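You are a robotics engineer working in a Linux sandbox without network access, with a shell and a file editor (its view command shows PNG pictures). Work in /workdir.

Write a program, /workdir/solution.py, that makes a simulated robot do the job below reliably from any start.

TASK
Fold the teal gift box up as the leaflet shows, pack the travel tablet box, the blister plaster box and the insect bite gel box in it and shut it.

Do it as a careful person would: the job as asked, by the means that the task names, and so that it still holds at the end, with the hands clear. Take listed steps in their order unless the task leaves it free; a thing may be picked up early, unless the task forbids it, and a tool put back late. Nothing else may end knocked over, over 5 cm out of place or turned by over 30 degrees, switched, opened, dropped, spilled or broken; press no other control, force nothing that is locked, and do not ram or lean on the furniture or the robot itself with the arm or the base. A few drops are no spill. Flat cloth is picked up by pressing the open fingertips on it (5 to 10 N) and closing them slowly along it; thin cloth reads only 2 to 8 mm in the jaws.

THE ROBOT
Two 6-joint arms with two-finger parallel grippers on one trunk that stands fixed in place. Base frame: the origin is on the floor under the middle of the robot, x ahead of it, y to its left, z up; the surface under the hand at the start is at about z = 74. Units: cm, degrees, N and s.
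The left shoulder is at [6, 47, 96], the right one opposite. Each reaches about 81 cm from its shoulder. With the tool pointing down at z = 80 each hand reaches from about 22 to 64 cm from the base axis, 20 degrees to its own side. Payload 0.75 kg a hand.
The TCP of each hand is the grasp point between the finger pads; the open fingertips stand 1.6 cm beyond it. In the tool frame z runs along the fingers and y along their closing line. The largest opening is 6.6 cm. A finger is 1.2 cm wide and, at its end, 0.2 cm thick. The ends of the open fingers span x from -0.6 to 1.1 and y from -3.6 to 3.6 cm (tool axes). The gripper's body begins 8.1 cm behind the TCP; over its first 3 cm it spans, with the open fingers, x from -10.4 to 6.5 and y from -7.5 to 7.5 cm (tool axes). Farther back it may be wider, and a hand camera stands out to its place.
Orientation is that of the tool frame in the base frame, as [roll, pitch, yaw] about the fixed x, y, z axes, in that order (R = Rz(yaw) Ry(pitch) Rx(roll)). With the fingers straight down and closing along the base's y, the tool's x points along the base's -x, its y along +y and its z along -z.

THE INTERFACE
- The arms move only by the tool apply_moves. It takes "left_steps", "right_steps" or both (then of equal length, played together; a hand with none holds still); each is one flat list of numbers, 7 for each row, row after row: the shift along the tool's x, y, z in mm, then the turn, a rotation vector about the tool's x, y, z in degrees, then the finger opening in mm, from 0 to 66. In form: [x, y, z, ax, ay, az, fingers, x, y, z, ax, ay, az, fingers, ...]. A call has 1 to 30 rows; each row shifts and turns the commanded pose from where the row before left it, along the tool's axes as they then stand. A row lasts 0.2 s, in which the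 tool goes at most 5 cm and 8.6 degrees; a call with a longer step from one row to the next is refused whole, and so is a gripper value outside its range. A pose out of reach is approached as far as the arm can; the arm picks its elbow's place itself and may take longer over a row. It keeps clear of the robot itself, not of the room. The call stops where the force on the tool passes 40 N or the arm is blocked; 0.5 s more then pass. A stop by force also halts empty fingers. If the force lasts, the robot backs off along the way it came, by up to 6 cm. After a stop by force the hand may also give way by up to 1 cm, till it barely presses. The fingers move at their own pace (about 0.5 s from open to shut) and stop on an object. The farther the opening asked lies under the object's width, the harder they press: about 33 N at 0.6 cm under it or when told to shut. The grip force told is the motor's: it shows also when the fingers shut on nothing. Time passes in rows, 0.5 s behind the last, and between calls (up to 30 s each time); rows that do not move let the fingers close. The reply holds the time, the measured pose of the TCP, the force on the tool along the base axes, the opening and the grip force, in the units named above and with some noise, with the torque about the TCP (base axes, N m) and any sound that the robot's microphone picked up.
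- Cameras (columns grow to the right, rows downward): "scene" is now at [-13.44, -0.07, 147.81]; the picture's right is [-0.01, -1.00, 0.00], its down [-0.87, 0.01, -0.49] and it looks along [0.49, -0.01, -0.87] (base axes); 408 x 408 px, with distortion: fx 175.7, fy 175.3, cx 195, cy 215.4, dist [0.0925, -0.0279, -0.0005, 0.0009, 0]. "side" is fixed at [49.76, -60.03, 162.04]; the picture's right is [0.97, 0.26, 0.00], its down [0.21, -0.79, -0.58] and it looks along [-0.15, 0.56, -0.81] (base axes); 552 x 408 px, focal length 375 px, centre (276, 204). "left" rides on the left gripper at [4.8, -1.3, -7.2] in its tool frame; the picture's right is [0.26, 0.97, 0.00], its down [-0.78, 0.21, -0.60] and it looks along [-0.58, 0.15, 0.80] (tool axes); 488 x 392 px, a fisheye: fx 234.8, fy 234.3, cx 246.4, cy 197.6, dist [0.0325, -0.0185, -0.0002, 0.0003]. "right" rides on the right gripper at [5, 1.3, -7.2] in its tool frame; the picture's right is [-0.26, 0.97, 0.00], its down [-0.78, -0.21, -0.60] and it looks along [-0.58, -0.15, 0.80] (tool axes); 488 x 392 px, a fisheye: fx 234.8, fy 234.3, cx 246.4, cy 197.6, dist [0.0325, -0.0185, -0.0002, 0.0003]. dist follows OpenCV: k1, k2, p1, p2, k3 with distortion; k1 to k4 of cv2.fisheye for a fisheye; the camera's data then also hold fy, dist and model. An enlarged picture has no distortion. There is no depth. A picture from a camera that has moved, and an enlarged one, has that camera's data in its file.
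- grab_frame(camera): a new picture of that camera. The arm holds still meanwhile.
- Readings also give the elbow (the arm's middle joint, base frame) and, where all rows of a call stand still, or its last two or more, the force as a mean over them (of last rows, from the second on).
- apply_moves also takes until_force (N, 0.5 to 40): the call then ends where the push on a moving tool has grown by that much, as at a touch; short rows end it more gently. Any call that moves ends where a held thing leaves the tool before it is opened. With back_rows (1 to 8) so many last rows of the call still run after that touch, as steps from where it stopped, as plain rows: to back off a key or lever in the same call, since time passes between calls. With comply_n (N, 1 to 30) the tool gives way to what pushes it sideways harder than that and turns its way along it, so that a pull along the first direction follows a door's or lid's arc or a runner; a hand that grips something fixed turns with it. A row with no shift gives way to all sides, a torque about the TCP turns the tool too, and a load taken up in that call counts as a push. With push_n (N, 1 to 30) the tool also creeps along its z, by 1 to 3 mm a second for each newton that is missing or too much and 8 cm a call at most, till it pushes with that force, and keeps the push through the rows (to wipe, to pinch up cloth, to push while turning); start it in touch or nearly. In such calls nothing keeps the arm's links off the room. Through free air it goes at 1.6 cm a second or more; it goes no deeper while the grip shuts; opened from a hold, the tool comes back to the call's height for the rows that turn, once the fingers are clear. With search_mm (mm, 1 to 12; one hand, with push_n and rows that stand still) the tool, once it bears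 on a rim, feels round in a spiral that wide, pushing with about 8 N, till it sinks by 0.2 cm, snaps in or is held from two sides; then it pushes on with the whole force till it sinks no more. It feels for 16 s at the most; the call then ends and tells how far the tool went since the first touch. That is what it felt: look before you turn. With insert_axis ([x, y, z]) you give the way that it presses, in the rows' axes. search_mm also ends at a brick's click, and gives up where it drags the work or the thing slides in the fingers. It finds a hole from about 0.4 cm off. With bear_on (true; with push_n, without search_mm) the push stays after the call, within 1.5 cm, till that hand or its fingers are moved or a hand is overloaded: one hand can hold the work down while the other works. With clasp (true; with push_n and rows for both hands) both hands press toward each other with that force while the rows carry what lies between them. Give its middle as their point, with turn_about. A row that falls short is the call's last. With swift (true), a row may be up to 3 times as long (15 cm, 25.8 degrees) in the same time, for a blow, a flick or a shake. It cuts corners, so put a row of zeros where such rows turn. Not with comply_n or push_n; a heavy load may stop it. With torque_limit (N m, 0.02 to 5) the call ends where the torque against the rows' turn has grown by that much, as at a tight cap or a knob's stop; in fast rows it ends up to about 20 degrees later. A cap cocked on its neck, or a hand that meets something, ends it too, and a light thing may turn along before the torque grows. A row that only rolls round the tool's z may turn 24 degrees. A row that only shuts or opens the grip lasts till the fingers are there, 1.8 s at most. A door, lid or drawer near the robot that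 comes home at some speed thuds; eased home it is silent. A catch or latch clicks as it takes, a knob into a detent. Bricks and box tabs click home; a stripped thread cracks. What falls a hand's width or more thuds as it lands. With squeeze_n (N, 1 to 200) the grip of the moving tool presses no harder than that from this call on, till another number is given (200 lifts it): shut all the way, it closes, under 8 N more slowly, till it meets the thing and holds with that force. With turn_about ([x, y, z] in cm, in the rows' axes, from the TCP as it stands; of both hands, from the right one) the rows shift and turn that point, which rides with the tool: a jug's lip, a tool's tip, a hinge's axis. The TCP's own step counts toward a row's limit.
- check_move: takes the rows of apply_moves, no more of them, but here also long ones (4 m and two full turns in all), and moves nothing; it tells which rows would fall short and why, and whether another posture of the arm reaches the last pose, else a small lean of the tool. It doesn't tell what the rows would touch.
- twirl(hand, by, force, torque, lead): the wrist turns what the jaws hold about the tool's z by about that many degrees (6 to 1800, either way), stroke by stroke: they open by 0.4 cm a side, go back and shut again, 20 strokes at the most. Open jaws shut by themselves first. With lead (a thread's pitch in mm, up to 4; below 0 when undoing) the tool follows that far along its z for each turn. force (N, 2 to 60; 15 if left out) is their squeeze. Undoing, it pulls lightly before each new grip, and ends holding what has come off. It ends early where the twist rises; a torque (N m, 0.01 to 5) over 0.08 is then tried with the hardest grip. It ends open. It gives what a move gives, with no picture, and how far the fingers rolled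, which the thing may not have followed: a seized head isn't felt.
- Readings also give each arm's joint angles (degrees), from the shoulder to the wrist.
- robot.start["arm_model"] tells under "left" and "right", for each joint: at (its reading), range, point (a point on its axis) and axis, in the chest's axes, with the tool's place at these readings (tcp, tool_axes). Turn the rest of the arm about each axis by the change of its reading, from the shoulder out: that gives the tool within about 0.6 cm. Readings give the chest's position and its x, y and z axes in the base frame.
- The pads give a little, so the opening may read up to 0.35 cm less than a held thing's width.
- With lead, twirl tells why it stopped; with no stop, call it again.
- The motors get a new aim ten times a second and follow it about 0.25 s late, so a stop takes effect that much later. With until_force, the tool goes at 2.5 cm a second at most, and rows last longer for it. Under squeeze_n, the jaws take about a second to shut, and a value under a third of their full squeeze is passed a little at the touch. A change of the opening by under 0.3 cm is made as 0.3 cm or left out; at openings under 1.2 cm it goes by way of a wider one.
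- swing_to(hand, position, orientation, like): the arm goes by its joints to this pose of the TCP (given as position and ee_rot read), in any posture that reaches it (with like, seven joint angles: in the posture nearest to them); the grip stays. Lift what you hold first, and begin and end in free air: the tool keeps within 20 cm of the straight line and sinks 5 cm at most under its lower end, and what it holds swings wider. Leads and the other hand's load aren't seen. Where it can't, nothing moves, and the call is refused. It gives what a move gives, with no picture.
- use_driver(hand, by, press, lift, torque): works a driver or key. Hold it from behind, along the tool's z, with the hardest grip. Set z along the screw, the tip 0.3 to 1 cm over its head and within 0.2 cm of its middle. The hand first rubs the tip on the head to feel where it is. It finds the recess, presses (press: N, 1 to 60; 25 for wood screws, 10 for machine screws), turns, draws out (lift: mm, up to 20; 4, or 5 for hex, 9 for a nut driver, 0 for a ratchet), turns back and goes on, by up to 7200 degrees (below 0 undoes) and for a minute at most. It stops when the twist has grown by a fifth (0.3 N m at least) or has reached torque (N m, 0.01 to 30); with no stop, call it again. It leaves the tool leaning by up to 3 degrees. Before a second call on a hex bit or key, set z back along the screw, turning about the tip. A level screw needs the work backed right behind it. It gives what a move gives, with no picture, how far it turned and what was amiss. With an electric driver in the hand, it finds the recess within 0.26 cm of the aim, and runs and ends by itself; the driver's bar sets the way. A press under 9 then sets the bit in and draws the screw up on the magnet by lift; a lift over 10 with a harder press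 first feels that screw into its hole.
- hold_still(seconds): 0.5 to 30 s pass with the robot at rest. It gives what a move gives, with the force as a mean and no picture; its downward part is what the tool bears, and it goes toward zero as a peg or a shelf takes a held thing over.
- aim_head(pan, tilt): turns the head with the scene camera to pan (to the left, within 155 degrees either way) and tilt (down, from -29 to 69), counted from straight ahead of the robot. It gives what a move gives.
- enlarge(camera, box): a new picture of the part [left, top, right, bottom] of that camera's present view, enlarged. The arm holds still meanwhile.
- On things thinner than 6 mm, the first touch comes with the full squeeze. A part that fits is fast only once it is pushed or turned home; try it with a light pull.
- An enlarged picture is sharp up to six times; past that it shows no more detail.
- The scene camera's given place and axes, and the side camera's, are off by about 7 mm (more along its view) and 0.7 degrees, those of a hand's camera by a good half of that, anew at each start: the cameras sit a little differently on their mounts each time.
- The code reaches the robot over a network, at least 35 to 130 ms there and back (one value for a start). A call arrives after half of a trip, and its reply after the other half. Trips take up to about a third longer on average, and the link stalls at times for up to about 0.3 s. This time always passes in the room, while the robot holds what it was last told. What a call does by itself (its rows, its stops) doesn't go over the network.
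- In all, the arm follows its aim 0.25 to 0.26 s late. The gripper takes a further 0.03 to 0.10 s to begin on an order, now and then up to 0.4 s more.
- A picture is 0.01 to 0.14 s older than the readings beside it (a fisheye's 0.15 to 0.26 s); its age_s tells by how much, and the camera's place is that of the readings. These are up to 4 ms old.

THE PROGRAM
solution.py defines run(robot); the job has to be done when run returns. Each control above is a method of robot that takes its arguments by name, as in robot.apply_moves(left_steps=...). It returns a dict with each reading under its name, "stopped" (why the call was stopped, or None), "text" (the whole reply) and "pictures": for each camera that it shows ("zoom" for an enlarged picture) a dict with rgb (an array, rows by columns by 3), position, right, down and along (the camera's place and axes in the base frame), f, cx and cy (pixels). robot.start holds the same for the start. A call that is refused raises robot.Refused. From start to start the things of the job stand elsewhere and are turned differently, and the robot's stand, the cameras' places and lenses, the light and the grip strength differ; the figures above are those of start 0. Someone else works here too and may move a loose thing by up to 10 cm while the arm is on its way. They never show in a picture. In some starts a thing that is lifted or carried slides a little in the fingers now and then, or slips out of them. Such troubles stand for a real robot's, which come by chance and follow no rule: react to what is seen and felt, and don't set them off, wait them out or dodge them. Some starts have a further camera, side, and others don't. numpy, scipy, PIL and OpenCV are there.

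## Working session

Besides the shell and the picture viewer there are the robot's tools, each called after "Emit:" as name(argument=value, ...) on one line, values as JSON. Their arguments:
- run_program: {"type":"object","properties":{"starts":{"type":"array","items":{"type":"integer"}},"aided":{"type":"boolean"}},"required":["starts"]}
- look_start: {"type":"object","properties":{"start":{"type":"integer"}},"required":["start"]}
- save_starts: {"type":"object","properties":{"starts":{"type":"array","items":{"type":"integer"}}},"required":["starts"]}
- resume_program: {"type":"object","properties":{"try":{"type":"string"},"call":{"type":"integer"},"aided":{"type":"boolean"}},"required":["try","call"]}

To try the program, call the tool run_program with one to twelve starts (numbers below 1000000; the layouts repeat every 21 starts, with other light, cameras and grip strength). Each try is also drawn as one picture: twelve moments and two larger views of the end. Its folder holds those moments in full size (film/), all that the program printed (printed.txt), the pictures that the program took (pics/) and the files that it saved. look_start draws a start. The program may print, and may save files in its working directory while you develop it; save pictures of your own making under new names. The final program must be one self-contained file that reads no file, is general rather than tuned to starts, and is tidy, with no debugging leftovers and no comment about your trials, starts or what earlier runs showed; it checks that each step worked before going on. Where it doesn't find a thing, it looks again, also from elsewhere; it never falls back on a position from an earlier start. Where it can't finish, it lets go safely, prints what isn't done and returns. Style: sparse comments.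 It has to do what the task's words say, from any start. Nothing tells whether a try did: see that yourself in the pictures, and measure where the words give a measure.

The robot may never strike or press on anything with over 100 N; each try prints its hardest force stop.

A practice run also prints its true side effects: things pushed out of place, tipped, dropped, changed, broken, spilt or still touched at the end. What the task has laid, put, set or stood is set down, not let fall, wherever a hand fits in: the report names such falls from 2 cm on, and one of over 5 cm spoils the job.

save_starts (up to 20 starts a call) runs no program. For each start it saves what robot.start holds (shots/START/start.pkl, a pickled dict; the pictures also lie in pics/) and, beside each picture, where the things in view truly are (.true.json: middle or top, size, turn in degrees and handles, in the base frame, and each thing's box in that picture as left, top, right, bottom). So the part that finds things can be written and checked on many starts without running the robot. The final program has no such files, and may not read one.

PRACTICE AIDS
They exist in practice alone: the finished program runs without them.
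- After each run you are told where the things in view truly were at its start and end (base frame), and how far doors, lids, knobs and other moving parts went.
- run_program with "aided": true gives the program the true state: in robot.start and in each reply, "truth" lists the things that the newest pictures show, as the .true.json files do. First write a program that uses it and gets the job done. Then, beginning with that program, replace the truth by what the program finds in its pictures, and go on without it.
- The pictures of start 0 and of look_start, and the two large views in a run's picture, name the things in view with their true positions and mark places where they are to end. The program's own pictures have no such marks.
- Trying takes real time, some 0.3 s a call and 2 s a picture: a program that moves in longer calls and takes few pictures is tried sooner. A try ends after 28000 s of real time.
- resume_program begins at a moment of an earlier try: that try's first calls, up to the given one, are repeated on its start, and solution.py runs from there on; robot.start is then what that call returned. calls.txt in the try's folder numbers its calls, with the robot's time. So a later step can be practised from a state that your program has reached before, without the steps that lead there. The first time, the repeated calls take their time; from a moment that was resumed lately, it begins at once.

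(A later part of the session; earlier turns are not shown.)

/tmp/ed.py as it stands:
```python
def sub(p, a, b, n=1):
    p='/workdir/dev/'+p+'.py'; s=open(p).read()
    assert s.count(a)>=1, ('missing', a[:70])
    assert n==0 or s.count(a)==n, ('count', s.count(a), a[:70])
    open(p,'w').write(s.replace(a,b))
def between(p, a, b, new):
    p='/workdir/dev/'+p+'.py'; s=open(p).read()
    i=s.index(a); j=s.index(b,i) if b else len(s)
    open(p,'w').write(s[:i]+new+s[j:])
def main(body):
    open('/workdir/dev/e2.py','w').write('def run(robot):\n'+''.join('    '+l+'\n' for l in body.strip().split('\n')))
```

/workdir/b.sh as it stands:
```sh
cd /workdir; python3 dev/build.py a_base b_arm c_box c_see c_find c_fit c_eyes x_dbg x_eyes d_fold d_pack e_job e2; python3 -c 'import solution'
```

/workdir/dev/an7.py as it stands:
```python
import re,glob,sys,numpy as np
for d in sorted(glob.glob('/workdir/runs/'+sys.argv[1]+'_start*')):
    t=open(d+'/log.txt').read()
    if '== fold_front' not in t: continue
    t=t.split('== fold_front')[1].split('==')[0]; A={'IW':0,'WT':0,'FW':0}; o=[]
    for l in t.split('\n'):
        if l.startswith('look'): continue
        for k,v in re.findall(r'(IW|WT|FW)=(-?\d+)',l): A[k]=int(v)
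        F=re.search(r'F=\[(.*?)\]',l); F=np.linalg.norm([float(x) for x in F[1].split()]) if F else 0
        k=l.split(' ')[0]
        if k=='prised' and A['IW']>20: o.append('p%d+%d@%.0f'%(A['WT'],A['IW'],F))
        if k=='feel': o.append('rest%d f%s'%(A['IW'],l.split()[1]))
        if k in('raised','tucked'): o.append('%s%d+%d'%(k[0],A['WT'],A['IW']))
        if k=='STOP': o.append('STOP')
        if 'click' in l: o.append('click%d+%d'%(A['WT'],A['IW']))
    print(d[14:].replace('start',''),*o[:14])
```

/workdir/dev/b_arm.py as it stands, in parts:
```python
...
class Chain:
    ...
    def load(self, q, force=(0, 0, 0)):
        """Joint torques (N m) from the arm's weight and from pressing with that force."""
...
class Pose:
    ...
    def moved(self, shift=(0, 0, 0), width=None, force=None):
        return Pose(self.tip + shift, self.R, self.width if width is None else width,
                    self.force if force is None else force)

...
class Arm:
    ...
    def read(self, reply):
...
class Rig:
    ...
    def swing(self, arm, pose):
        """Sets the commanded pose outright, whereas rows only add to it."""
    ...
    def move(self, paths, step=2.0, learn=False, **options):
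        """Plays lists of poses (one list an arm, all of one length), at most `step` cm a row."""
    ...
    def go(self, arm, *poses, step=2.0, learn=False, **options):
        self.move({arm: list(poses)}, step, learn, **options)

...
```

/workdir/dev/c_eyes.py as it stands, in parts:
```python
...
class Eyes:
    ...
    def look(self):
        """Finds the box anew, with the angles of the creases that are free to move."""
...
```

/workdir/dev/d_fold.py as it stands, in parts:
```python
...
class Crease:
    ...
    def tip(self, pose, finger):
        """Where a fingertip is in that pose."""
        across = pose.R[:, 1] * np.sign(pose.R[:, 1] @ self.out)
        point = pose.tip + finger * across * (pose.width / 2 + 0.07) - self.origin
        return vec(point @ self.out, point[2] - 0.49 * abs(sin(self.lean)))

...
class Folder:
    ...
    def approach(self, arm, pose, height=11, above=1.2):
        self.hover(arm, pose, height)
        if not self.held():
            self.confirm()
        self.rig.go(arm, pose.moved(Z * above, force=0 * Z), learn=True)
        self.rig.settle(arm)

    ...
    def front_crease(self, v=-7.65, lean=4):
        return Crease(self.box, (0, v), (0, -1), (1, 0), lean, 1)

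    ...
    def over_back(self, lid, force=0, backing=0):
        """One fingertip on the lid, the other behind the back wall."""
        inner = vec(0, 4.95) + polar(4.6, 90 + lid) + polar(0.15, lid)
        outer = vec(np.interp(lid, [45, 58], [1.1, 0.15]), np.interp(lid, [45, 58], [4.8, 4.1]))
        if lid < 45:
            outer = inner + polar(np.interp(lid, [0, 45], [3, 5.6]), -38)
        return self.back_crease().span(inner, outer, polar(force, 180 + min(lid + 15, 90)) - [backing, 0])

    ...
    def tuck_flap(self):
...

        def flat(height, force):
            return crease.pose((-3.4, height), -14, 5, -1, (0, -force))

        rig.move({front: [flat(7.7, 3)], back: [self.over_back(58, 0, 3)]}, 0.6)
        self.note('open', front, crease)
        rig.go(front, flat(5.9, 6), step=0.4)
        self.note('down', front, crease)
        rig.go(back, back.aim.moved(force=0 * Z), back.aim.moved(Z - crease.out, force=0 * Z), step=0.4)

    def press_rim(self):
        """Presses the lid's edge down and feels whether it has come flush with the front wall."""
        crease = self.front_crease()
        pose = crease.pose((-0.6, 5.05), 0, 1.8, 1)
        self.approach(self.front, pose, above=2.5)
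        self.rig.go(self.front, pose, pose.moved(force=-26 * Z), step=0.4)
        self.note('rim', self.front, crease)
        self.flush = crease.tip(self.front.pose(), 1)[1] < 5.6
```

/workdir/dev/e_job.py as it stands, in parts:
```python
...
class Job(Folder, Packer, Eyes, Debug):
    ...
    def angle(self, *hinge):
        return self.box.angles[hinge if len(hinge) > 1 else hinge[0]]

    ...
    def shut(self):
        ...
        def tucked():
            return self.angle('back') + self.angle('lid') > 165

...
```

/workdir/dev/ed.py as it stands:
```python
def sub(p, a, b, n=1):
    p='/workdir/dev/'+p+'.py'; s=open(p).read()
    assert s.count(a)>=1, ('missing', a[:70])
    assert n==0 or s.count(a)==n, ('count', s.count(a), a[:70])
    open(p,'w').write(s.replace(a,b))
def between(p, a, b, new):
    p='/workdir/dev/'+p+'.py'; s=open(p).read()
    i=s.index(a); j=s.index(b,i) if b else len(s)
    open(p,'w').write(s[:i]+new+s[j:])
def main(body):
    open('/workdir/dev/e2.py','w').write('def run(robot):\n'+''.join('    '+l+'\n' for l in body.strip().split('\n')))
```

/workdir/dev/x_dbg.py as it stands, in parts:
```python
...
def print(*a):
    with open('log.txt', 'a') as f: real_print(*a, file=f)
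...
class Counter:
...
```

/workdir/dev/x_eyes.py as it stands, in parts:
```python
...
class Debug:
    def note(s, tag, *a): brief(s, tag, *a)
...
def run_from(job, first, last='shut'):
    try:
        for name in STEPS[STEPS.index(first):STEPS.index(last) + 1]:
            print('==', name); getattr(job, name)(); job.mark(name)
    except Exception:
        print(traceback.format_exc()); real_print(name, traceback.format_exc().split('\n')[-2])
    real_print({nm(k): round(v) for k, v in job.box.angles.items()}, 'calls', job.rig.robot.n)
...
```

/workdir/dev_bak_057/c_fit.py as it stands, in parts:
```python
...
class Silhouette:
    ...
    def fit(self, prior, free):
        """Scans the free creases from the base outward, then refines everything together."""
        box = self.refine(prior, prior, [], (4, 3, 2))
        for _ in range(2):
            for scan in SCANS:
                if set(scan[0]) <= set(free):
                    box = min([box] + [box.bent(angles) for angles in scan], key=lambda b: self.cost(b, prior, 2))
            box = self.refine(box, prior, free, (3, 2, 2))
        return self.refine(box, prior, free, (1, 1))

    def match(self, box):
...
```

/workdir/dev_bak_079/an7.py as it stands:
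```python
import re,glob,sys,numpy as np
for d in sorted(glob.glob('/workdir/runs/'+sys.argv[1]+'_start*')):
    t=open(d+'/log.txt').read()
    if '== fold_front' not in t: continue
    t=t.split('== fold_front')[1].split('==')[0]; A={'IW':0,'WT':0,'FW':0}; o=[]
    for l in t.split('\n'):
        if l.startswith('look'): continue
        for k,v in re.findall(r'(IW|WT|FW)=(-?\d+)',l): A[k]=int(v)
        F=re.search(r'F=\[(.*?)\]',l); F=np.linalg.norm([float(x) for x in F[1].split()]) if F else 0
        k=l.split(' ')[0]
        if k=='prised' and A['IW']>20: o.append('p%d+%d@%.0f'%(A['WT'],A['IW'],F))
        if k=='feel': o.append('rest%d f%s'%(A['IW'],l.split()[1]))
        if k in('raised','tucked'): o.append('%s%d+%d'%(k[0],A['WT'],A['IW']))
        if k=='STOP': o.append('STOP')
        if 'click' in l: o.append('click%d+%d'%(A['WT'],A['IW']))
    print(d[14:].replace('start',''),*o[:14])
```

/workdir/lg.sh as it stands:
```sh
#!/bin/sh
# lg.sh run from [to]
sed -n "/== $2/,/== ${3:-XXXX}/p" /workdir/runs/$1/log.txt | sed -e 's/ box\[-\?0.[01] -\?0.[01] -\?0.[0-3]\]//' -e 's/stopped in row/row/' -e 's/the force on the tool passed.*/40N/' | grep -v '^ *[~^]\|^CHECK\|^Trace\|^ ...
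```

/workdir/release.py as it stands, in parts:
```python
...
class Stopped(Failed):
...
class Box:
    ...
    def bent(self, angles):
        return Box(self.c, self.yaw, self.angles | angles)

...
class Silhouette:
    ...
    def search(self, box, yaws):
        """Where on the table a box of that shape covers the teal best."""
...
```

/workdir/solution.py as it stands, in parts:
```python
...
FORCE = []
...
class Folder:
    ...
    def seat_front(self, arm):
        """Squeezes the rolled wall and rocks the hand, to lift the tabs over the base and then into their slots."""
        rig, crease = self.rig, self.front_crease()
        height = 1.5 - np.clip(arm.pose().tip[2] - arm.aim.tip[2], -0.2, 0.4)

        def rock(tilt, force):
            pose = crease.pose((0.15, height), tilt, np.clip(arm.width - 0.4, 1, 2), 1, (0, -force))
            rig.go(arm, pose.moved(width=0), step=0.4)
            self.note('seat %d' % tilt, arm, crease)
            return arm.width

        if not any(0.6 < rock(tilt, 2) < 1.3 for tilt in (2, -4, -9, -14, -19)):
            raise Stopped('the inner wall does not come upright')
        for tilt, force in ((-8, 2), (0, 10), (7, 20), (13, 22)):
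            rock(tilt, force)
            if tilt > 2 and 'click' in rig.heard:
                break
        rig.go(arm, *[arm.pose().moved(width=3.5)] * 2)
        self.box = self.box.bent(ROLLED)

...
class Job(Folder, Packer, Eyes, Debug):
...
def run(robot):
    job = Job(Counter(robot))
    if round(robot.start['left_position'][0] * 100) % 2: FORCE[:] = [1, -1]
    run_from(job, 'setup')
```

```bash
cd /workdir && python3 - <<'E'
import pickle,glob
for r in sorted(glob.glob('/workdir/runs/07[489]_*')):
    L=sorted(glob.glob(r+'/look*.pkl'))[-3:]
    d=[pickle.load(open(l,'rb')) for l in L]
    print(r[-14:], [ (round(x['got'][2]['back']),round(x['got'][2]['back']+x['got'][2]['lid']), round(x['true'].get('back',0)+x['true'].get('lid',0))) for x in d])
E
grep -c Trouble runs/079*/log.txt; grep Trouble runs/079*/log.txt | grep -v 1040 | cut -c1-170
```

```text
ns/074_start16 [(88, 179, 180), (88, 180, 93), (88, 184, 180)]
ns/074_start19 [(14, 14, 12), (14, 14, 12), (14, 14, 12)]
ns/074_start21 [(88, 183, 87), (88, 184, 91), (88, 184, 87)]
ns/074_start23 [(88, 183, 87), (89, 184, 91), (89, 184, 87)]
ns/074_start24 [(87, 171, 87), (87, 172, 84), (88, 174, 87)]
ns/074_start25 [(29, 29, 29), (29, 29, 29), (29, 29, 29)]
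ns/074_start26 [(88, 183, 87), (88, 183, 90), (88, 184, 87)]
ns/074_start30 [(0, 0, 0), (0, 0, 0), (0, 0, 0)]
ns/074_start32 [(89, 185, 177), (88, 184, 90), (88, 186, 87)]
ns/074_start33 [(88, 184, 87), (88, 184, 91), (88, 185, 87)]
ns/074_start37 [(90, 181, 90), (91, 181, 90), (90, 181, 93)]
ns/074_start38 [(89, 183, 87), (89, 184, 90), (88, 185, 87)]
/078_start1004 [(88, 184, 178), (88, 184, 90), (88, 184, 180)]
/078_start1020 [(88, 187, 87), (88, 187, 90), (88, 188, 87)]
/078_start1024 [(27, 27, 27), (27, 27, 27), (27, 27, 27)]
/078_start1029 [(0, 0, 0), (0, 0, 0), (0, 0, 0)]
/078_start1034 [(88, 183, 87), (88, 183, 90), (89, 184, 88)]
/078_start1044 [(91, 186, 91), (88, 183, 91), (88, 184, 93)]
/078_start1049 [(88, 183, 179), (88, 185, 91), (88, 185, 87)]
/078_start1054 [(89, 183, 92), (89, 186, 92), (89, 186, 93)]
ns/078_start19 [(88, 183, 87), (88, 184, 90), (88, 184, 87)]
ns/078_start24 [(88, 184, 87), (88, 184, 91), (88, 184, 87)]
ns/078_start25 [(90, 180, 179), (88, 180, 92), (88, 180, 93)]
ns/078_start30 [(88, 184, 179), (89, 184, 92), (88, 183, 180)]
/079_start1000 [(88, 185, 178), (87, 185, 91), (88, 186, 180)]
/079_start1005 [(88, 186, 178), (88, 186, 91), (88, 186, 180)]
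/079_start1009 [(88, 185, 90), (88, 185, 90), (87, 186, 93)]
/079_start1010 [(88, 184, 87), (88, 184, 92), (88, 184, 87)]
/079_start1015 [(89, 185, 180), (89, 186, 92), (89, 186, 180)]
/079_start1016 [(87, 186, 87), (88, 187, 90), (88, 187, 87)]
/079_start1017 [(88, 183, 180), (89, 185, 92), (89, 185, 180)]
/079_start1024 [(89, 183, 178), (89, 184, 91), (89, 184, 94)]
/079_start1029 [(88, 179, 87), (88, 183, 91), (88, 184, 87)]
/079_start1035 [(88, 183, 177), (88, 184, 90), (88, 184, 180)]
/079_start1039 [(89, 183, 87), (89, 185, 91), (89, 185, 87)]
/079_start1040 [(87, 166, 86), (87, 166, 79), (87, 166, 86)]
runs/079_start1000/log.txt:1
runs/079_start1005/log.txt:1
runs/079_start1009/log.txt:0
runs/079_start1010/log.txt:0
runs/079_start1015/log.txt:1
runs/079_start1016/log.txt:0
runs/079_start1017/log.txt:1
runs/079_start1024/log.txt:1
runs/079_start1029/log.txt:1
runs/079_start1035/log.txt:2
runs/079_start1039/log.txt:1
runs/079_start1040/log.txt:5
runs/079_start1000/log.txt:Trouble in packing the blister plaster box: the blister plaster box is not in the jaws
runs/079_start1005/log.txt:Trouble in rolling the front wall into its slots: the inner wall does not come upright
runs/079_start1015/log.txt:Trouble in rolling the front wall into its slots: the inner wall does not come upright
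runs/079_start1017/log.txt:Trouble in packing the blister plaster box: the blister plaster box is not in the jaws
runs/079_start1024/log.txt:Trouble in moving the insect bite gel box aside: the insect bite gel box is not in the jaws
runs/079_start1029/log.txt:Trouble in rolling the front wall into its slots: the inner wall does not come upright
runs/079_start1035/log.txt:Trouble in rolling the front wall into its slots: the inner wall does not come upright
runs/079_start1035/log.txt:Trouble in rolling the front wall into its slots: the inner wall sticks on the ears
runs/079_start1039/log.txt:Trouble in packing the blister plaster box: the blister plaster box is not in the jaws
```

```bash
cd /workdir/dev && cat > p_tmp.py <<'E'
from ed import *
between('d_fold', "        def flat(height, force):", "        rig.go(back, back.aim.moved(force=0 * Z), back.aim.moved(Z - crease", '''        def sunk(height, tilt, force):
            return crease.pose((-3.8 - miss, height), tilt, 3.4, -1, (0, -force))

        rig.move({front: [sunk(6.6, -19, 4)], back: [self.over_back(58, 0, 3)]}, 0.4)
        self.note('open', front, crease)
        rig.go(front, sunk(5.9, -6, 6), step=0.4)
        self.note('down', front, crease)
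''')
between('d_fold', "    def press_rim(self):", None, '''    def press_rim(self):
        """Presses the lid's edge down and feels whether it has come flush with the front wall."""
        arm, crease = self.front, self.front_crease()
        pose = crease.pose((-0.6, 5.05), 0, 1.8, 1)
        self.approach(arm, pose, above=2.5)
        for force, limit in ((5, 6.4), (26, 5.6)):
            self.rig.go(arm, pose.moved(force=-force * Z), step=0.4)
            self.note('rim', arm, crease)
            if crease.tip(arm.pose(), 1)[1] > limit:
                raise Stopped('the lid does not go down')
        self.flush = True
''')
sub('e_job', "self.angle('lid') > 165", "self.angle('lid') > 170")
main('''
job = load('079_start1040/pack', robot)
job.box = job.box.bent({'back': 87, 'lid': 79, 'flap': 94})
for a in job.rig.arms.values(): job.rig.swing(a, a.park)
job.free = ['back', 'lid', 'flap']; job.look()
run_from(job, 'shut')
''')
E
python3 p_tmp.py && cd .. && sh b.sh; python3 dev/an7.py 079; for s in 1035 1005; do ./lg.sh 079_start$s fold_front fold_back | cut -c1-130; done
```

```text
079_1000 p10+31@32 p10+38@33 rest11 f0.30 r55+38 t97+59 click82+98
079_1005 p12+28@35 p12+35@34 rest11 f0.02 r58+38 t97+53 STOP t84+72 click80+100
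079_1009 p11+30@38 p11+37@37 rest13 f0.24 r68+35 t97+58 click81+100
079_1010 p11+29@35 p11+36@34 rest12 f0.10 r62+35 t98+57 click80+101
079_1015 p10+31@35 p10+38@34 rest13 f0.31 r70+33 t97+56 STOP t82+76 click80+100
079_1016 p11+30@35 p11+38@35 rest15 f0.16 r63+37 t97+54 click80+101
079_1017 p11+30@34 p11+37@35 rest13 f0.25 r68+34 t98+59 click80+100
079_1024 p12+29@32 p12+37@22 rest13 f0.05 r72+33 t98+58 click80+100
079_1029 p12+28@33 p12+36@37 rest12 f0.03 r73+32 t97+55 STOP t87+68 click80+101
079_1035 p13+29@32 p13+36@28 rest13 f0.27 r67+35 t97+55 STOP t71+83 STOP t72+86 click79+101
079_1039 p10+31@38 p10+38@38 rest14 f0.30 r59+38 t98+57 click81+100
079_1040 p12+29@32 p12+37@36 rest14 f0.15 r72+33 t98+57 click80+100
== fold_front
held     RS=74 rfe=89 F=[ 0 -2 20] e=[-0.1  0.2  0. ]
close     (-1.54,0.22)(4.53,0.00) w=5.93 g=6 F=[-8 11 10]
prised   IW=7 WT=5 (-0.52,0.22)(4.47,0.95) w=4.91 g=9 F=[-10  17  14]
prised   IW=11 WT=9 (-0.57,0.24)(4.27,1.68) w=4.91 g=9 F=[-12  19  14]
prised   IW=29 WT=13 (-0.54,0.26)(3.42,3.23) w=4.81 g=10 F=[-15  25  13]
prised   IW=36 (-0.38,0.34)(3.02,3.65) w=4.6 g=6 F=[-13  22  12]
nudge    IW=13 LS=92 WT=0 (-4.35,2.89)(0.24,3.58) w=4.5 g=2 F=[ 20 -13  -8]
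nudge    RS=92 (-4.44,2.92)(0.16,3.58) w=4.5 g=2 F=[-14  11   5]
feel 0.27 
raised   FW=90 IW=35 LS=90 WT=67 lfe=90 (-2.36,4.98)(0.40,2.87) w=3.33 g=2 F=[-8  8 10]
tuck     FW=84 IW=40 LS=91 WT=83 lfe=93 (-2.56,3.99)(0.32,2.51) w=3.09 g=5 F=[-11  11  11]
tucked   FW=88 IW=55 WT=97 lfe=90 (-2.54,1.69)(0.20,1.67) w=2.6 g=4 F=[ 1 -2 -1]
seat 2   IW=62 (-2.08,1.60)(0.16,1.65) w=2.11 g=20 F=[-11  16   9]
seat -4  IW=69 WT=92 (-1.94,1.78)(0.12,1.64) w=1.92 g=16 F=[ 11 -12  -1]
seat -9  IW=86 WT=81 (-1.61,1.88)(0.10,1.62) w=1.59 g=20 F=[ 10 -11   0]
seat -14 IW=98 WT=74 (-1.42,1.92)(0.10,1.55) w=1.43 g=17 F=[  9 -11  -5]
seat -19 IW=99 WT=71 (-1.58,2.06)(0.06,1.50) w=1.59 g=20 F=[ 14 -16  -4]
STOP the inner wall does not come upright 
Trouble in rolling the front wall into its slots: the inner wall does not come upright
look19 WT=50/57 IW=64/53 s-=92 s+=91 
held     FW=51 IW=53 WT=57 lfe=88 F=[-2 -2 23] e=[-0.01  0.16 -0.02]
outside  FW=86 lfe=90 (-5.66,6.48)(0.30,3.43) w=6.55 g=1 F=[12 -8 -6]
tuck     FW=74 IW=94 LS=92 WT=29 lfe=97 rfe=98 (-2.47,4.39)(0.83,2.71) w=3.56 g=18 F=[-17  18  17]
tucked   FW=87 IW=83 WT=71 lfe=90 rfe=90 (-2.32,2.12)(0.37,2.10) w=2.55 g=0 F=[ 5 -5  2]
seat 2   FW=90 IW=95 WT=74 (-1.47,2.06)(0.09,2.11) w=1.43 g=20 F=[-15  18  15]
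seat -4  FW=90 IW=104 WT=70 (-1.14,2.08)(0.12,1.98) w=1.12 g=13 F=[ 10 -12   5]
seat -8   (-1.20,2.11)(0.10,1.92) w=1.17 g=14 F=[ 11 -12   3]
seat 0    (-1.11,1.94)(0.15,1.92) w=1.12 g=13 F=[-8  9 14]
seat 7   FW=90 IW=106 WT=69 (-1.11,1.80)(0.22,1.93) w=1.2 g=14 F=[-7 10 17]
seat 13  IW=110 lfe=91 rfe=91 (-0.92,1.59)(0.44,1.88) w=1.25 g=16 F=[-10  15  17]
look20 FW=57/52 WT=35/52 IW=91/63 
held     FW=52 IW=63 WT=52 lfe=88 rfe=89 F=[ 1 -3 21] e=[-0.09  0.21 -0.03]
outside  FW=86 lfe=90 (-5.78,6.28)(0.31,3.45) w=6.58 g=1 F=[ 13 -10  -6]
tuck     FW=55 IW=97 WT=26 lfe=89 (-2.46,3.67)(1.43,1.76) w=4.19 g=20 F=[-2  6  8]
STOP the inner wall sticks on the ears 
Trouble in rolling the front wall into its slots: the inner wall sticks on the ears
look21 WT=64/41 IW=45/63 
held     FW=52 IW=63 WT=41 F=[-6 -6 22] e=[-0.14  0.19 -0.02]
outside  FW=84 lfe=89 (-5.46,6.76)(0.40,3.45) w=6.6 g=1 F=[14 -8 -7]
tuck     IW=84 WT=55 (-2.44,3.39)(0.29,2.02) w=2.91 g=4 F=[5 0 8]
tucked   FW=88 IW=86 WT=72 (-2.47,1.40)(0.30,1.38) w=2.63 g=1 F=[ 6 -8 -1]
seat 2   FW=90 IW=110 WT=70 (-0.86,1.32)(0.14,1.36) w=0.86 g=17 F=[-14  19   5]
seat -8  IW=111 WT=68 (-1.04,1.37)(0.08,1.22) w=0.99 g=20 F=[ 16 -18  -5]
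seat 0   IW=108 WT=72 (-0.88,1.32)(0.12,1.31) w=0.86 g=17 F=[-10  11   5]
seat 7   IW=101 WT=79 (-0.84,1.22)(0.20,1.33) w=0.91 g=18 F=[-8 12 10] heard: click, click
look22 WT=89/79 IW=92/100 
held     FW=90 IW=100 F=[ 1  0 21] e=[-0.06  0.17 -0.02]
ridge    FW=90 IW=90 WT=89 F=[ 2 -3 24] e=[ 0.3   0.18 -0.12]
== fold_back
== fold_front
held     rfe=91 F=[-5 -8 21] e=[-0.07  0.34 -0.03]
close     (-1.60,0.11)(4.64,-0.09) w=6.1 g=10 F=[-12  13  13]
prised   IW=7 WT=4 (-0.28,0.09)(4.58,0.80) w=4.77 g=4 F=[-12  20  16]
prised   IW=11 WT=8 (-0.30,0.16)(4.38,1.53) w=4.74 g=3 F=[-14  21  16]
prised   IW=28 WT=12 (-0.29,0.15)(3.60,2.97) w=4.66 g=7 F=[-18  26  14]
prised   IW=35 (-0.16,0.21)(3.25,3.36) w=4.51 g=6 F=[-16  27  13]
nudge    IW=11 LS=92 WT=0 (-4.25,2.83)(0.30,3.48) w=4.46 g=2 F=[14 -9 -8]
nudge    LS=91 RS=92 (-4.54,3.05)(0.02,3.66) w=4.46 g=2 F=[-15  12   6]
feel 0.02 RS=87
raised   FW=90 IW=38 LS=90 WT=58 lfe=90 rfe=92 (-2.37,5.10)(0.36,3.03) w=3.28 g=2 F=[-8  6  9]
tuck     IW=36 RS=88 WT=83 rfe=94 (-2.59,3.99)(0.22,2.55) w=3.02 g=1 F=[-11   8   8]
tucked   FW=88 IW=53 RS=90 WT=97 rfe=90 (-2.41,2.03)(0.29,2.02) w=2.56 g=2 F=[ 9 -9  3]
seat 2   FW=90 IW=61 (-1.95,1.89)(0.19,1.94) w=2.0 g=26 F=[-15  17  14]
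seat -4  FW=89 IW=69 WT=92 (-1.71,2.08)(0.20,1.95) w=1.78 g=21 F=[ 6 -6  7]
seat -9  IW=79 WT=86 (-1.54,2.16)(0.20,1.88) w=1.63 g=17 F=[ 9 -9  6]
seat -14 IW=83 WT=82 (-1.44,2.19)(0.23,1.77) w=1.58 g=16 F=[ 9 -9  4]
seat -19 IW=85 WT=81 (-1.49,2.24)(0.20,1.66) w=1.65 g=18 F=[ 12 -11   1]
STOP the inner wall does not come upright 
Trouble in rolling the front wall into its slots: the inner wall does not come upright
look21 WT=54 IW=51/46 s-=91 
held     FW=51 IW=46 RS=87 WT=56 lfe=87 rfe=89 F=[-8 -8 22] e=[-0.1   0.27 -0.03]
outside  FW=87 lfe=89 rfe=90 (-5.21,6.91)(0.39,3.56) w=6.38 g=0 F=[14 -8 -7]
tuck     FW=84 IW=72 RS=90 WT=62 (-2.22,3.63)(0.45,2.28) w=2.85 g=3 F=[-10   9   7]
tucked   FW=88 IW=72 RS=89 WT=84 (-2.28,1.61)(0.32,1.62) w=2.46 g=1 F=[  8 -11  -1]
seat 2   FW=90 IW=80 WT=83 (-1.85,1.55)(0.18,1.61) w=1.89 g=23 F=[-14  16   6]
seat -4  FW=90 IW=108 WT=70 (-0.95,1.68)(0.17,1.60) w=0.98 g=18 F=[ 0  0 -2]
seat -8  WT=71 (-0.92,1.71)(0.15,1.57) w=0.94 g=26 F=[ 13 -13  -2]
seat 0   IW=100 WT=80 (-0.78,1.55)(0.19,1.54) w=0.83 g=26 F=[-9 11  8] heard: click, click
seat 7   FW=90 IW=99 WT=81 (-0.79,1.42)(0.25,1.53) w=0.91 g=26 F=[-8 12 13]
look22 WT=88/81 IW=92/98 
held     FW=90 IW=98 F=[-3 -5 21] e=[-0.09  0.21 -0.06]
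ridge    IW=90 WT=90 F=[ 8 -9 22] e=[ 0.24 -0.06 -0.24]
== fold_back
```

Emit:
resume_program(try="079_start1040", call=561, aided=true)

```text
start 1040: the program ran to its end; ended at 1209 s after 38 calls; force stops 0; side effects: none; picture: runs/080_start1040/film.png
truly, at the start (base frame, cm): teal gift box middle [44.7, 2.2, 74.1], turned 150.0 degrees; travel tablet box middle [41.5, 29.5, 74.9], turned -120.0 degrees; teal gift box inside top [44.6, 2.1, 74.3], turned 150.0 degrees; blister plaster box middle [56.2, 25.4, 74.8], turned 54.0 degrees; insect bite gel box middle [48.9, -33.2, 75.0], turned 56.0 degrees; teal gift box right front ear middle [40.2, 16.6, 74.1], turned to -0.0 degrees (shut 90.0, open 0.0); teal gift box right side middle [35.1, 7.7, 74.1], turned to 0.0 degrees (shut 90.0, open 0.0); teal gift box right lid wing middle [26.0, -10.1, 74.1], turned to 0.0 degrees (shut 90.0, open 0.0); teal gift box right back ear middle [30.1, -1.0, 74.1], turned to 0.0 degrees (shut 90.0, open 0.0); teal gift box lid middle [34.9, -14.8, 74.1], turned to -0.0 degrees (shut 90.0, open 0.0); teal gift box front wall middle [49.7, 11.0, 74.1], turned to -0.0 degrees (shut 90.0, open 0.0); teal gift box wall top middle [51.1, 13.3, 74.1], turned to -0.0 degrees (shut 90.0, open 0.0); teal gift box back wall middle [39.7, -6.5, 74.1], turned to -0.0 degrees (shut 90.0, open 0.0); teal gift box inner wall middle [52.4, 15.7, 74.1], turned to -0.0 degrees (shut 90.0, open 0.0); teal gift box lid flap middle [30.4, -22.7, 74.1], turned to 0.0 degrees (shut 90.0, open 0.0); teal gift box left lid wing middle [43.4, -20.1, 74.1], turned to 0.0 degrees (shut 90.0, open 0.0)
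truly, at the end (base frame, cm): teal gift box middle [43.0, 3.7, 74.1], turned 177.0 degrees; travel tablet box middle [37.9, 2.9, 75.2], turned 87.0 degrees; teal gift box inside top [43.0, 3.5, 74.3], turned 177.0 degrees; blister plaster box middle [47.5, 3.4, 75.1], turned -94.0 degrees; insect bite gel box middle [42.8, 3.6, 75.3], turned 87.0 degrees; teal gift box wall top middle [43.4, 11.0, 78.9], turned to 92.2 degrees (shut 90.0, open 0.0); face cream pot middle [47.7, 76.7, 110.9], turned -81.0 degrees; teal gift box right front ear middle [37.7, 11.3, 76.5], turned to 89.6 degrees (shut 90.0, open 0.0); teal gift box front wall middle [43.4, 11.4, 76.6], turned to 89.5 degrees (shut 90.0, open 0.0); teal gift box inner wall middle [43.4, 10.7, 76.6], turned to 88.0 degrees (shut 90.0, open 0.0); teal gift box lid flap middle [43.4, 10.2, 76.9], turned to 85.8 degrees (shut 90.0, open 0.0); teal gift box left front ear middle [49.1, 10.7, 76.6], turned to 89.6 degrees (shut 90.0, open 0.0); teal gift box right side middle [34.4, 4.2, 76.6], turned to 90.3 degrees (shut 90.0, open 0.0); teal gift box right lid wing middle [34.9, 3.7, 77.1], turned to 94.3 degrees (shut 90.0, open 0.0); teal gift box lid middle [42.9, 3.0, 78.9], turned to 92.8 degrees (shut 90.0, open 0.0); teal gift box back wall middle [42.5, -4.1, 76.6], turned to 87.4 degrees (shut 90.0, open 0.0)
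truly, parts that move: teal gift box right front ear turns from 90 (shut) to 0 (open) degrees: -0 at the start, -73.4 to 162.4 on the way, 89.6 at the end; teal gift box right side turns from 90 (shut) to 0 (open) degrees: 0 at the start, 0 to 159.4 on the way, 90.3 at the end; teal gift box right lid wing turns from 90 (shut) to 0 (open) degrees: 0 at the start, 0 to 172 on the way, 94.3 at the end; teal gift box right back ear turns from 90 (shut) to 0 (open) degrees: 0 at the start, -73.3 to 167.9 on the way, 89.4 at the end; teal gift box lid turns from 90 (shut) to 0 (open) degrees: -0 at the start, -8.9 to 92.8 on the way, 92.8 at the end; teal gift box front wall turns from 90 (shut) to 0 (open) degrees: -0 at the start, -0.1 to 90.6 on the way, 89.5 at the end; teal gift box wall top turns from 90 (shut) to 0 (open) degrees: -0 at the start, -0 to 98.1 on the way, 92.2 at the end; teal gift box back wall turns from 90 (shut) to 0 (open) degrees: -0 at the start, -0 to 90.5 on the way, 87.4 at the end
{'FW': 90, 'WT': 88, 'IW': 92, 'BW': 91, 'LID': 88, 'FL': 66, 's-': 90, 'e--': 90, 'e-+': 90, 'w-': 97, 's+': 90, 'e+-': 90, 'e++': 90, 'w+': 97} calls 570
```

```bash
cd /workdir; ./lg.sh 080_start1040 shut | cut -c1-130; cat > dev/an8.py <<'E'
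import glob,re,sys
for r in sorted(glob.glob(f'/workdir/runs/{sys.argv[1]}_*')):
    try: t=open(r+'/log.txt').read()
    except: continue
    if '== fold_front' not in t: continue
    t=t.split('== fold_front')[1].split('== ')[0]
    o=[]
    for l in t.split('\n'):
        m=re.search(r'^(seat -?\d+|tucked).*?\((-?[\d.]+),(-?[\d.]+)\)\((-?[\d.]+),(-?[\d.]+)\) w=([\d.]+) g=(\d+)',l)
        if m:
            o.append(f'{m[1].replace("seat ","").replace("tucked","T")}:h{float(m[3]):.1f}/{float(m[5]):.1f} w{float(m[6]):.1f} g{m[7]}')
            if float(m[6])<1.3: break
        if l.startswith('STOP'): o.append('STOP'); break
    print(r[14:].replace('start',''),' '.join(o))
E
python3 dev/an8.py '07[489]'
```

```text
== shut
look39 FL=94/89 
behind   BW=88 FL=91 LID=77 WT=91 lw=94 rbe=89 F=[-10 -12   5] e=[-0.07 -0.07  0.18]
lowered   (-3.79,7.57)(0.21,4.14) w=5.13 g=0 F=[-12 -12   4]
first    BW=84 FL=55 LID=69 box[0.1 -0.4 0.1] (-5.09,10.39)(0.10,11.15) w=5.1 g=0 F=[ 3 -2  6]
f26 60 0.16 BW=85 LID=72 box[0.1 -0.4 0.1] (-5.04,9.60)(-0.13,9.15) w=4.79 g=1 F=[ 11 -14  -4]
f24 80 -0.07 FL=74 LID=74 box[0.1 -0.3 0.1] (-4.85,9.29)(-0.71,7.93) w=4.22 g=1 F=[ 11 -10  -4]
f22 95 -0.10 FL=90 LID=76 box[-0.0 -0.2 1.2] (-4.60,8.99)(-1.23,7.13) w=3.71 g=1 F=[12 -8 -4]
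f20 103 -0.27 FL=101 box[-0.1 -0.3 0.5] (-4.60,9.03)(-1.70,6.94) w=3.43 g=1 F=[2 1 6]
f18 103 -0.19 FL=99 LID=77 box[0.0 -0.3 0.1] (-4.36,8.77)(-1.57,6.59) w=3.4 g=1 F=[1 1 5]
f13.5 103 -0.10 BW=86 FL=97 LID=81 box[-0.0 -0.3 0.5] (-3.99,7.92)(-1.38,5.53) w=3.4 g=1 F=[1 0 4]
open     FL=91 LID=87 box[0.1 -0.5 0.5] (-3.76,6.39)(-0.42,5.23) w=3.4 g=1 F=[-10   8   2]
down     FL=89 LID=90 box[0.1 -0.5 0.5] (-3.69,5.52)(-0.20,5.17) w=3.37 g=0 F=[-10  13   4]
look40 BW=92/87 LID=87/90 FL=66/89 
look41 FL=66/89 
rim      FL=87 LID=93 (-2.52,5.03)(-0.65,5.04) w=1.73 g=0 F=[ 2 -3  9]
rim      FL=86 FW=90 WT=92 lfe=90 (-2.61,5.01)(-0.74,5.01) w=1.73 g=0 F=[ 6 -6 17]
look42 WT=88/92 LID=88/93 FL=66/86 
074_16 T:h2.1/2.1 w2.6 g1 2:h2.0/2.0 w2.0 g27 -4:h2.1/2.0 w1.8 g23 -9:h2.2/1.9 w1.7 g21 -14:h2.2/1.8 w1.6 g17 -19:h2.3/1.7 w1.6 g18 STOP
074_19 T:h2.0/2.0 w2.7 g1 2:h1.9/2.0 w2.1 g28 -4:h2.1/2.0 w1.7 g19 -9:h2.1/1.9 w1.4 g28 -14:h2.2/1.9 w1.2 g26
074_21 T:h1.4/1.4 w2.5 g1 2:h1.4/1.4 w2.0 g27 -4:h1.5/1.4 w0.9 g29
074_23 T:h2.0/2.0 w2.6 g1 2:h1.9/2.0 w2.0 g24 -4:h2.1/1.9 w1.9 g20 -9:h2.1/1.8 w1.9 g20 -14:h2.2/1.7 w1.9 g19 -19:h2.3/1.7 w1.9 g20 STOP
074_24 T:h1.7/1.7 w2.6 g1 2:h1.6/1.7 w2.1 g26 -4:h1.8/1.6 w1.5 g26 -9:h1.9/1.7 w1.1 g19
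074_25 T:h1.7/1.7 w2.5 g1 2:h1.6/1.7 w2.1 g21 -4:h1.8/1.6 w1.7 g21 -9:h1.8/1.6 w1.3 g15 -14:h1.9/1.5 w1.4 g16 -19:h2.0/1.4 w1.6 g21 STOP
074_26 T:h1.6/1.6 w2.5 g3 2:h1.6/1.7 w2.0 g33 -4:h1.8/1.7 w1.3 g33
074_30 T:h1.8/1.9 w2.5 g0 2:h2.0/2.1 w0.0 g26
074_32 T:h1.8/1.8 w2.3 g2 2:h1.8/1.9 w2.0 g33 -4:h1.9/1.8 w1.6 g33 -9:h2.0/1.8 w1.1 g24
074_33 T:h1.7/1.7 w2.6 g1 2:h1.7/1.7 w2.0 g33 -4:h1.8/1.7 w1.4 g33 -9:h1.9/1.7 w1.0 g31
074_37 T:h1.9/1.8 w2.6 g2 2:h1.8/1.9 w2.0 g22 -4:h1.9/1.8 w1.7 g15 -9:h2.0/1.8 w1.2 g19
074_38 T:h1.8/1.8 w2.6 g1 2:h1.8/1.8 w2.0 g33 -4:h1.9/1.8 w1.5 g33 -9:h2.0/1.8 w1.0 g25
078_1004 T:h2.0/2.0 w2.5 g6 2:h1.9/2.0 w1.9 g33 -4:h2.1/1.9 w1.6 g21 -9:h2.1/1.9 w1.2 g33
078_1020 T:h1.4/1.4 w2.4 g3 2:h1.4/1.5 w2.1 g32 -4:h1.5/1.5 w0.9 g19
078_1024 T:h1.8/1.8 w2.5 g1 2:h1.7/1.7 w2.1 g33 -4:h1.8/1.7 w1.4 g30 -9:h1.9/1.7 w1.0 g33
078_1029 STOP
078_1034 T:h1.6/1.6 w2.4 g2 2:h1.6/1.6 w2.1 g28 -4:h1.7/1.6 w1.4 g25 -9:h1.7/1.5 w1.1 g17
078_1044 T:h1.6/1.6 w2.5 g1 2:h1.6/1.6 w2.0 g31 -4:h1.7/1.6 w1.1 g26
078_1049 T:h1.5/1.5 w2.7 g1 2:h1.5/1.5 w2.0 g30 -4:h1.6/1.5 w0.9 g27
078_1054 T:h1.6/1.6 w2.6 g1 2:h1.5/1.5 w2.1 g30 -4:h1.7/1.6 w1.3 g21 -9:h1.7/1.5 w1.0 g29
078_19 T:h1.4/1.3 w2.7 g1 2:h1.3/1.4 w2.2 g29 -4:h1.5/1.4 w1.1 g18
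078_24 T:h1.3/1.3 w2.5 g1 2:h1.4/1.4 w2.2 g26 -4:h1.4/1.4 w1.1 g26
078_25 T:h1.8/1.8 w2.5 g5 2:h1.7/1.8 w2.1 g21 -4:h1.9/1.7 w1.9 g18 -9:h2.0/1.7 w1.7 g14 -14:h2.1/1.7 w1.5 g20 -19:h2.1/1.6 w1.6 g21 STOP
078_30 T:h1.6/1.6 w2.5 g2 2:h1.6/1.6 w2.0 g32 -4:h1.7/1.6 w0.9 g24
079_1000 T:h1.6/1.6 w2.4 g1 2:h1.6/1.6 w2.1 g33 -4:h1.6/1.6 w1.2 g25
079_1005 T:h2.0/2.0 w2.6 g2 2:h1.9/1.9 w2.0 g26 -4:h2.1/1.9 w1.8 g21 -9:h2.2/1.9 w1.6 g17 -14:h2.2/1.8 w1.6 g16 -19:h2.2/1.7 w1.6 g18 STOP
079_1009 T:h1.7/1.7 w2.4 g3 2:h1.6/1.7 w2.0 g34 -4:h1.8/1.7 w1.2 g30
079_1010 T:h1.9/1.8 w2.5 g3 2:h1.8/1.9 w2.1 g32 -4:h2.0/1.9 w1.6 g32 -9:h2.0/1.9 w1.1 g33
079_1015 T:h1.8/1.8 w2.6 g1 2:h1.8/1.9 w2.0 g24 -4:h2.0/1.8 w1.7 g18 -9:h2.0/1.7 w1.6 g16 -14:h2.0/1.6 w1.6 g15 -19:h2.1/1.5 w1.7 g17 STOP
079_1016 T:h1.7/1.7 w2.5 g2 2:h1.7/1.7 w2.1 g32 -4:h1.8/1.7 w1.4 g32 -9:h1.9/1.7 w1.0 g20
079_1017 T:h1.6/1.6 w2.5 g2 2:h1.5/1.6 w2.1 g26 -4:h1.6/1.5 w1.4 g18 -9:h1.7/1.5 w1.0 g27
079_1024 T:h1.5/1.5 w2.4 g3 2:h1.5/1.6 w2.1 g33 -4:h1.7/1.6 w1.4 g21 -9:h1.8/1.6 w1.0 g33
079_1029 T:h1.9/1.8 w2.6 g2 2:h1.7/1.8 w2.1 g20 -4:h1.9/1.7 w2.0 g17 -9:h2.0/1.7 w1.9 g17 -14:h2.1/1.6 w1.9 g16 -19:h2.1/1.5 w1.8 g15 STOP
079_1035 T:h1.7/1.7 w2.6 g4 2:h1.6/1.6 w2.1 g20 -4:h1.8/1.6 w1.9 g16 -9:h1.9/1.6 w1.6 g20 -14:h1.9/1.6 w1.4 g17 -19:h2.1/1.5 w1.6 g20 STOP
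079_1039 T:h1.5/1.5 w2.5 g2 2:h1.5/1.6 w2.2 g27 -4:h1.7/1.6 w1.4 g18 -9:h1.7/1.5 w1.0 g27
079_1040 T:h1.6/1.6 w2.4 g3 2:h1.5/1.6 w2.2 g32 -4:h1.7/1.6 w1.5 g20 -9:h1.7/1.6 w1.0 g32
```

```bash
cd /workdir/dev && cat > p_tmp.py <<'E'
from ed import *
sub('d_fold', """        height = 1.5 - np.clip(arm.pose().tip[2] - arm.aim.tip[2], -0.2, 0.4)
""", """        for _ in range(2):
            excess = crease.tip(arm.pose(), 1)[1] - 1.25
            if excess > 0.15:
                rig.go(arm, *[arm.aim.moved(-min(excess, 0.7) * Z)] * 2, step=0.4)
                self.note('low', arm, crease)
        height = 1.3 - np.clip(arm.pose().tip[2] - arm.aim.tip[2], -0.2, 0.3)
""")
sub('x_dbg', "    if round(robot.start['left_position'][0] * 100) % 2: FORCE[:] = [1, -1]\n", "") if 'FORCE[:]' in open('x_dbg.py').read() else None
main('''
run_from(Job(Counter(robot)), 'setup')
''')
E
python3 p_tmp.py && cd .. && sh b.sh && grep -n FORCE solution.py; tail -3 solution.py
```

```text
75:MOST_FORCE = 33
199:            effort *= min(1, MOST_FORCE / max(self.nominal.felt(q, effort), 1))
1100:FORCE = []
1115:        if FORCE and not s.crowded and s.inside(s.cartons[2]): s.crowded = [FORCE.pop()]

def run(robot):
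    run_from(Job(Counter(robot)), 'setup')
```

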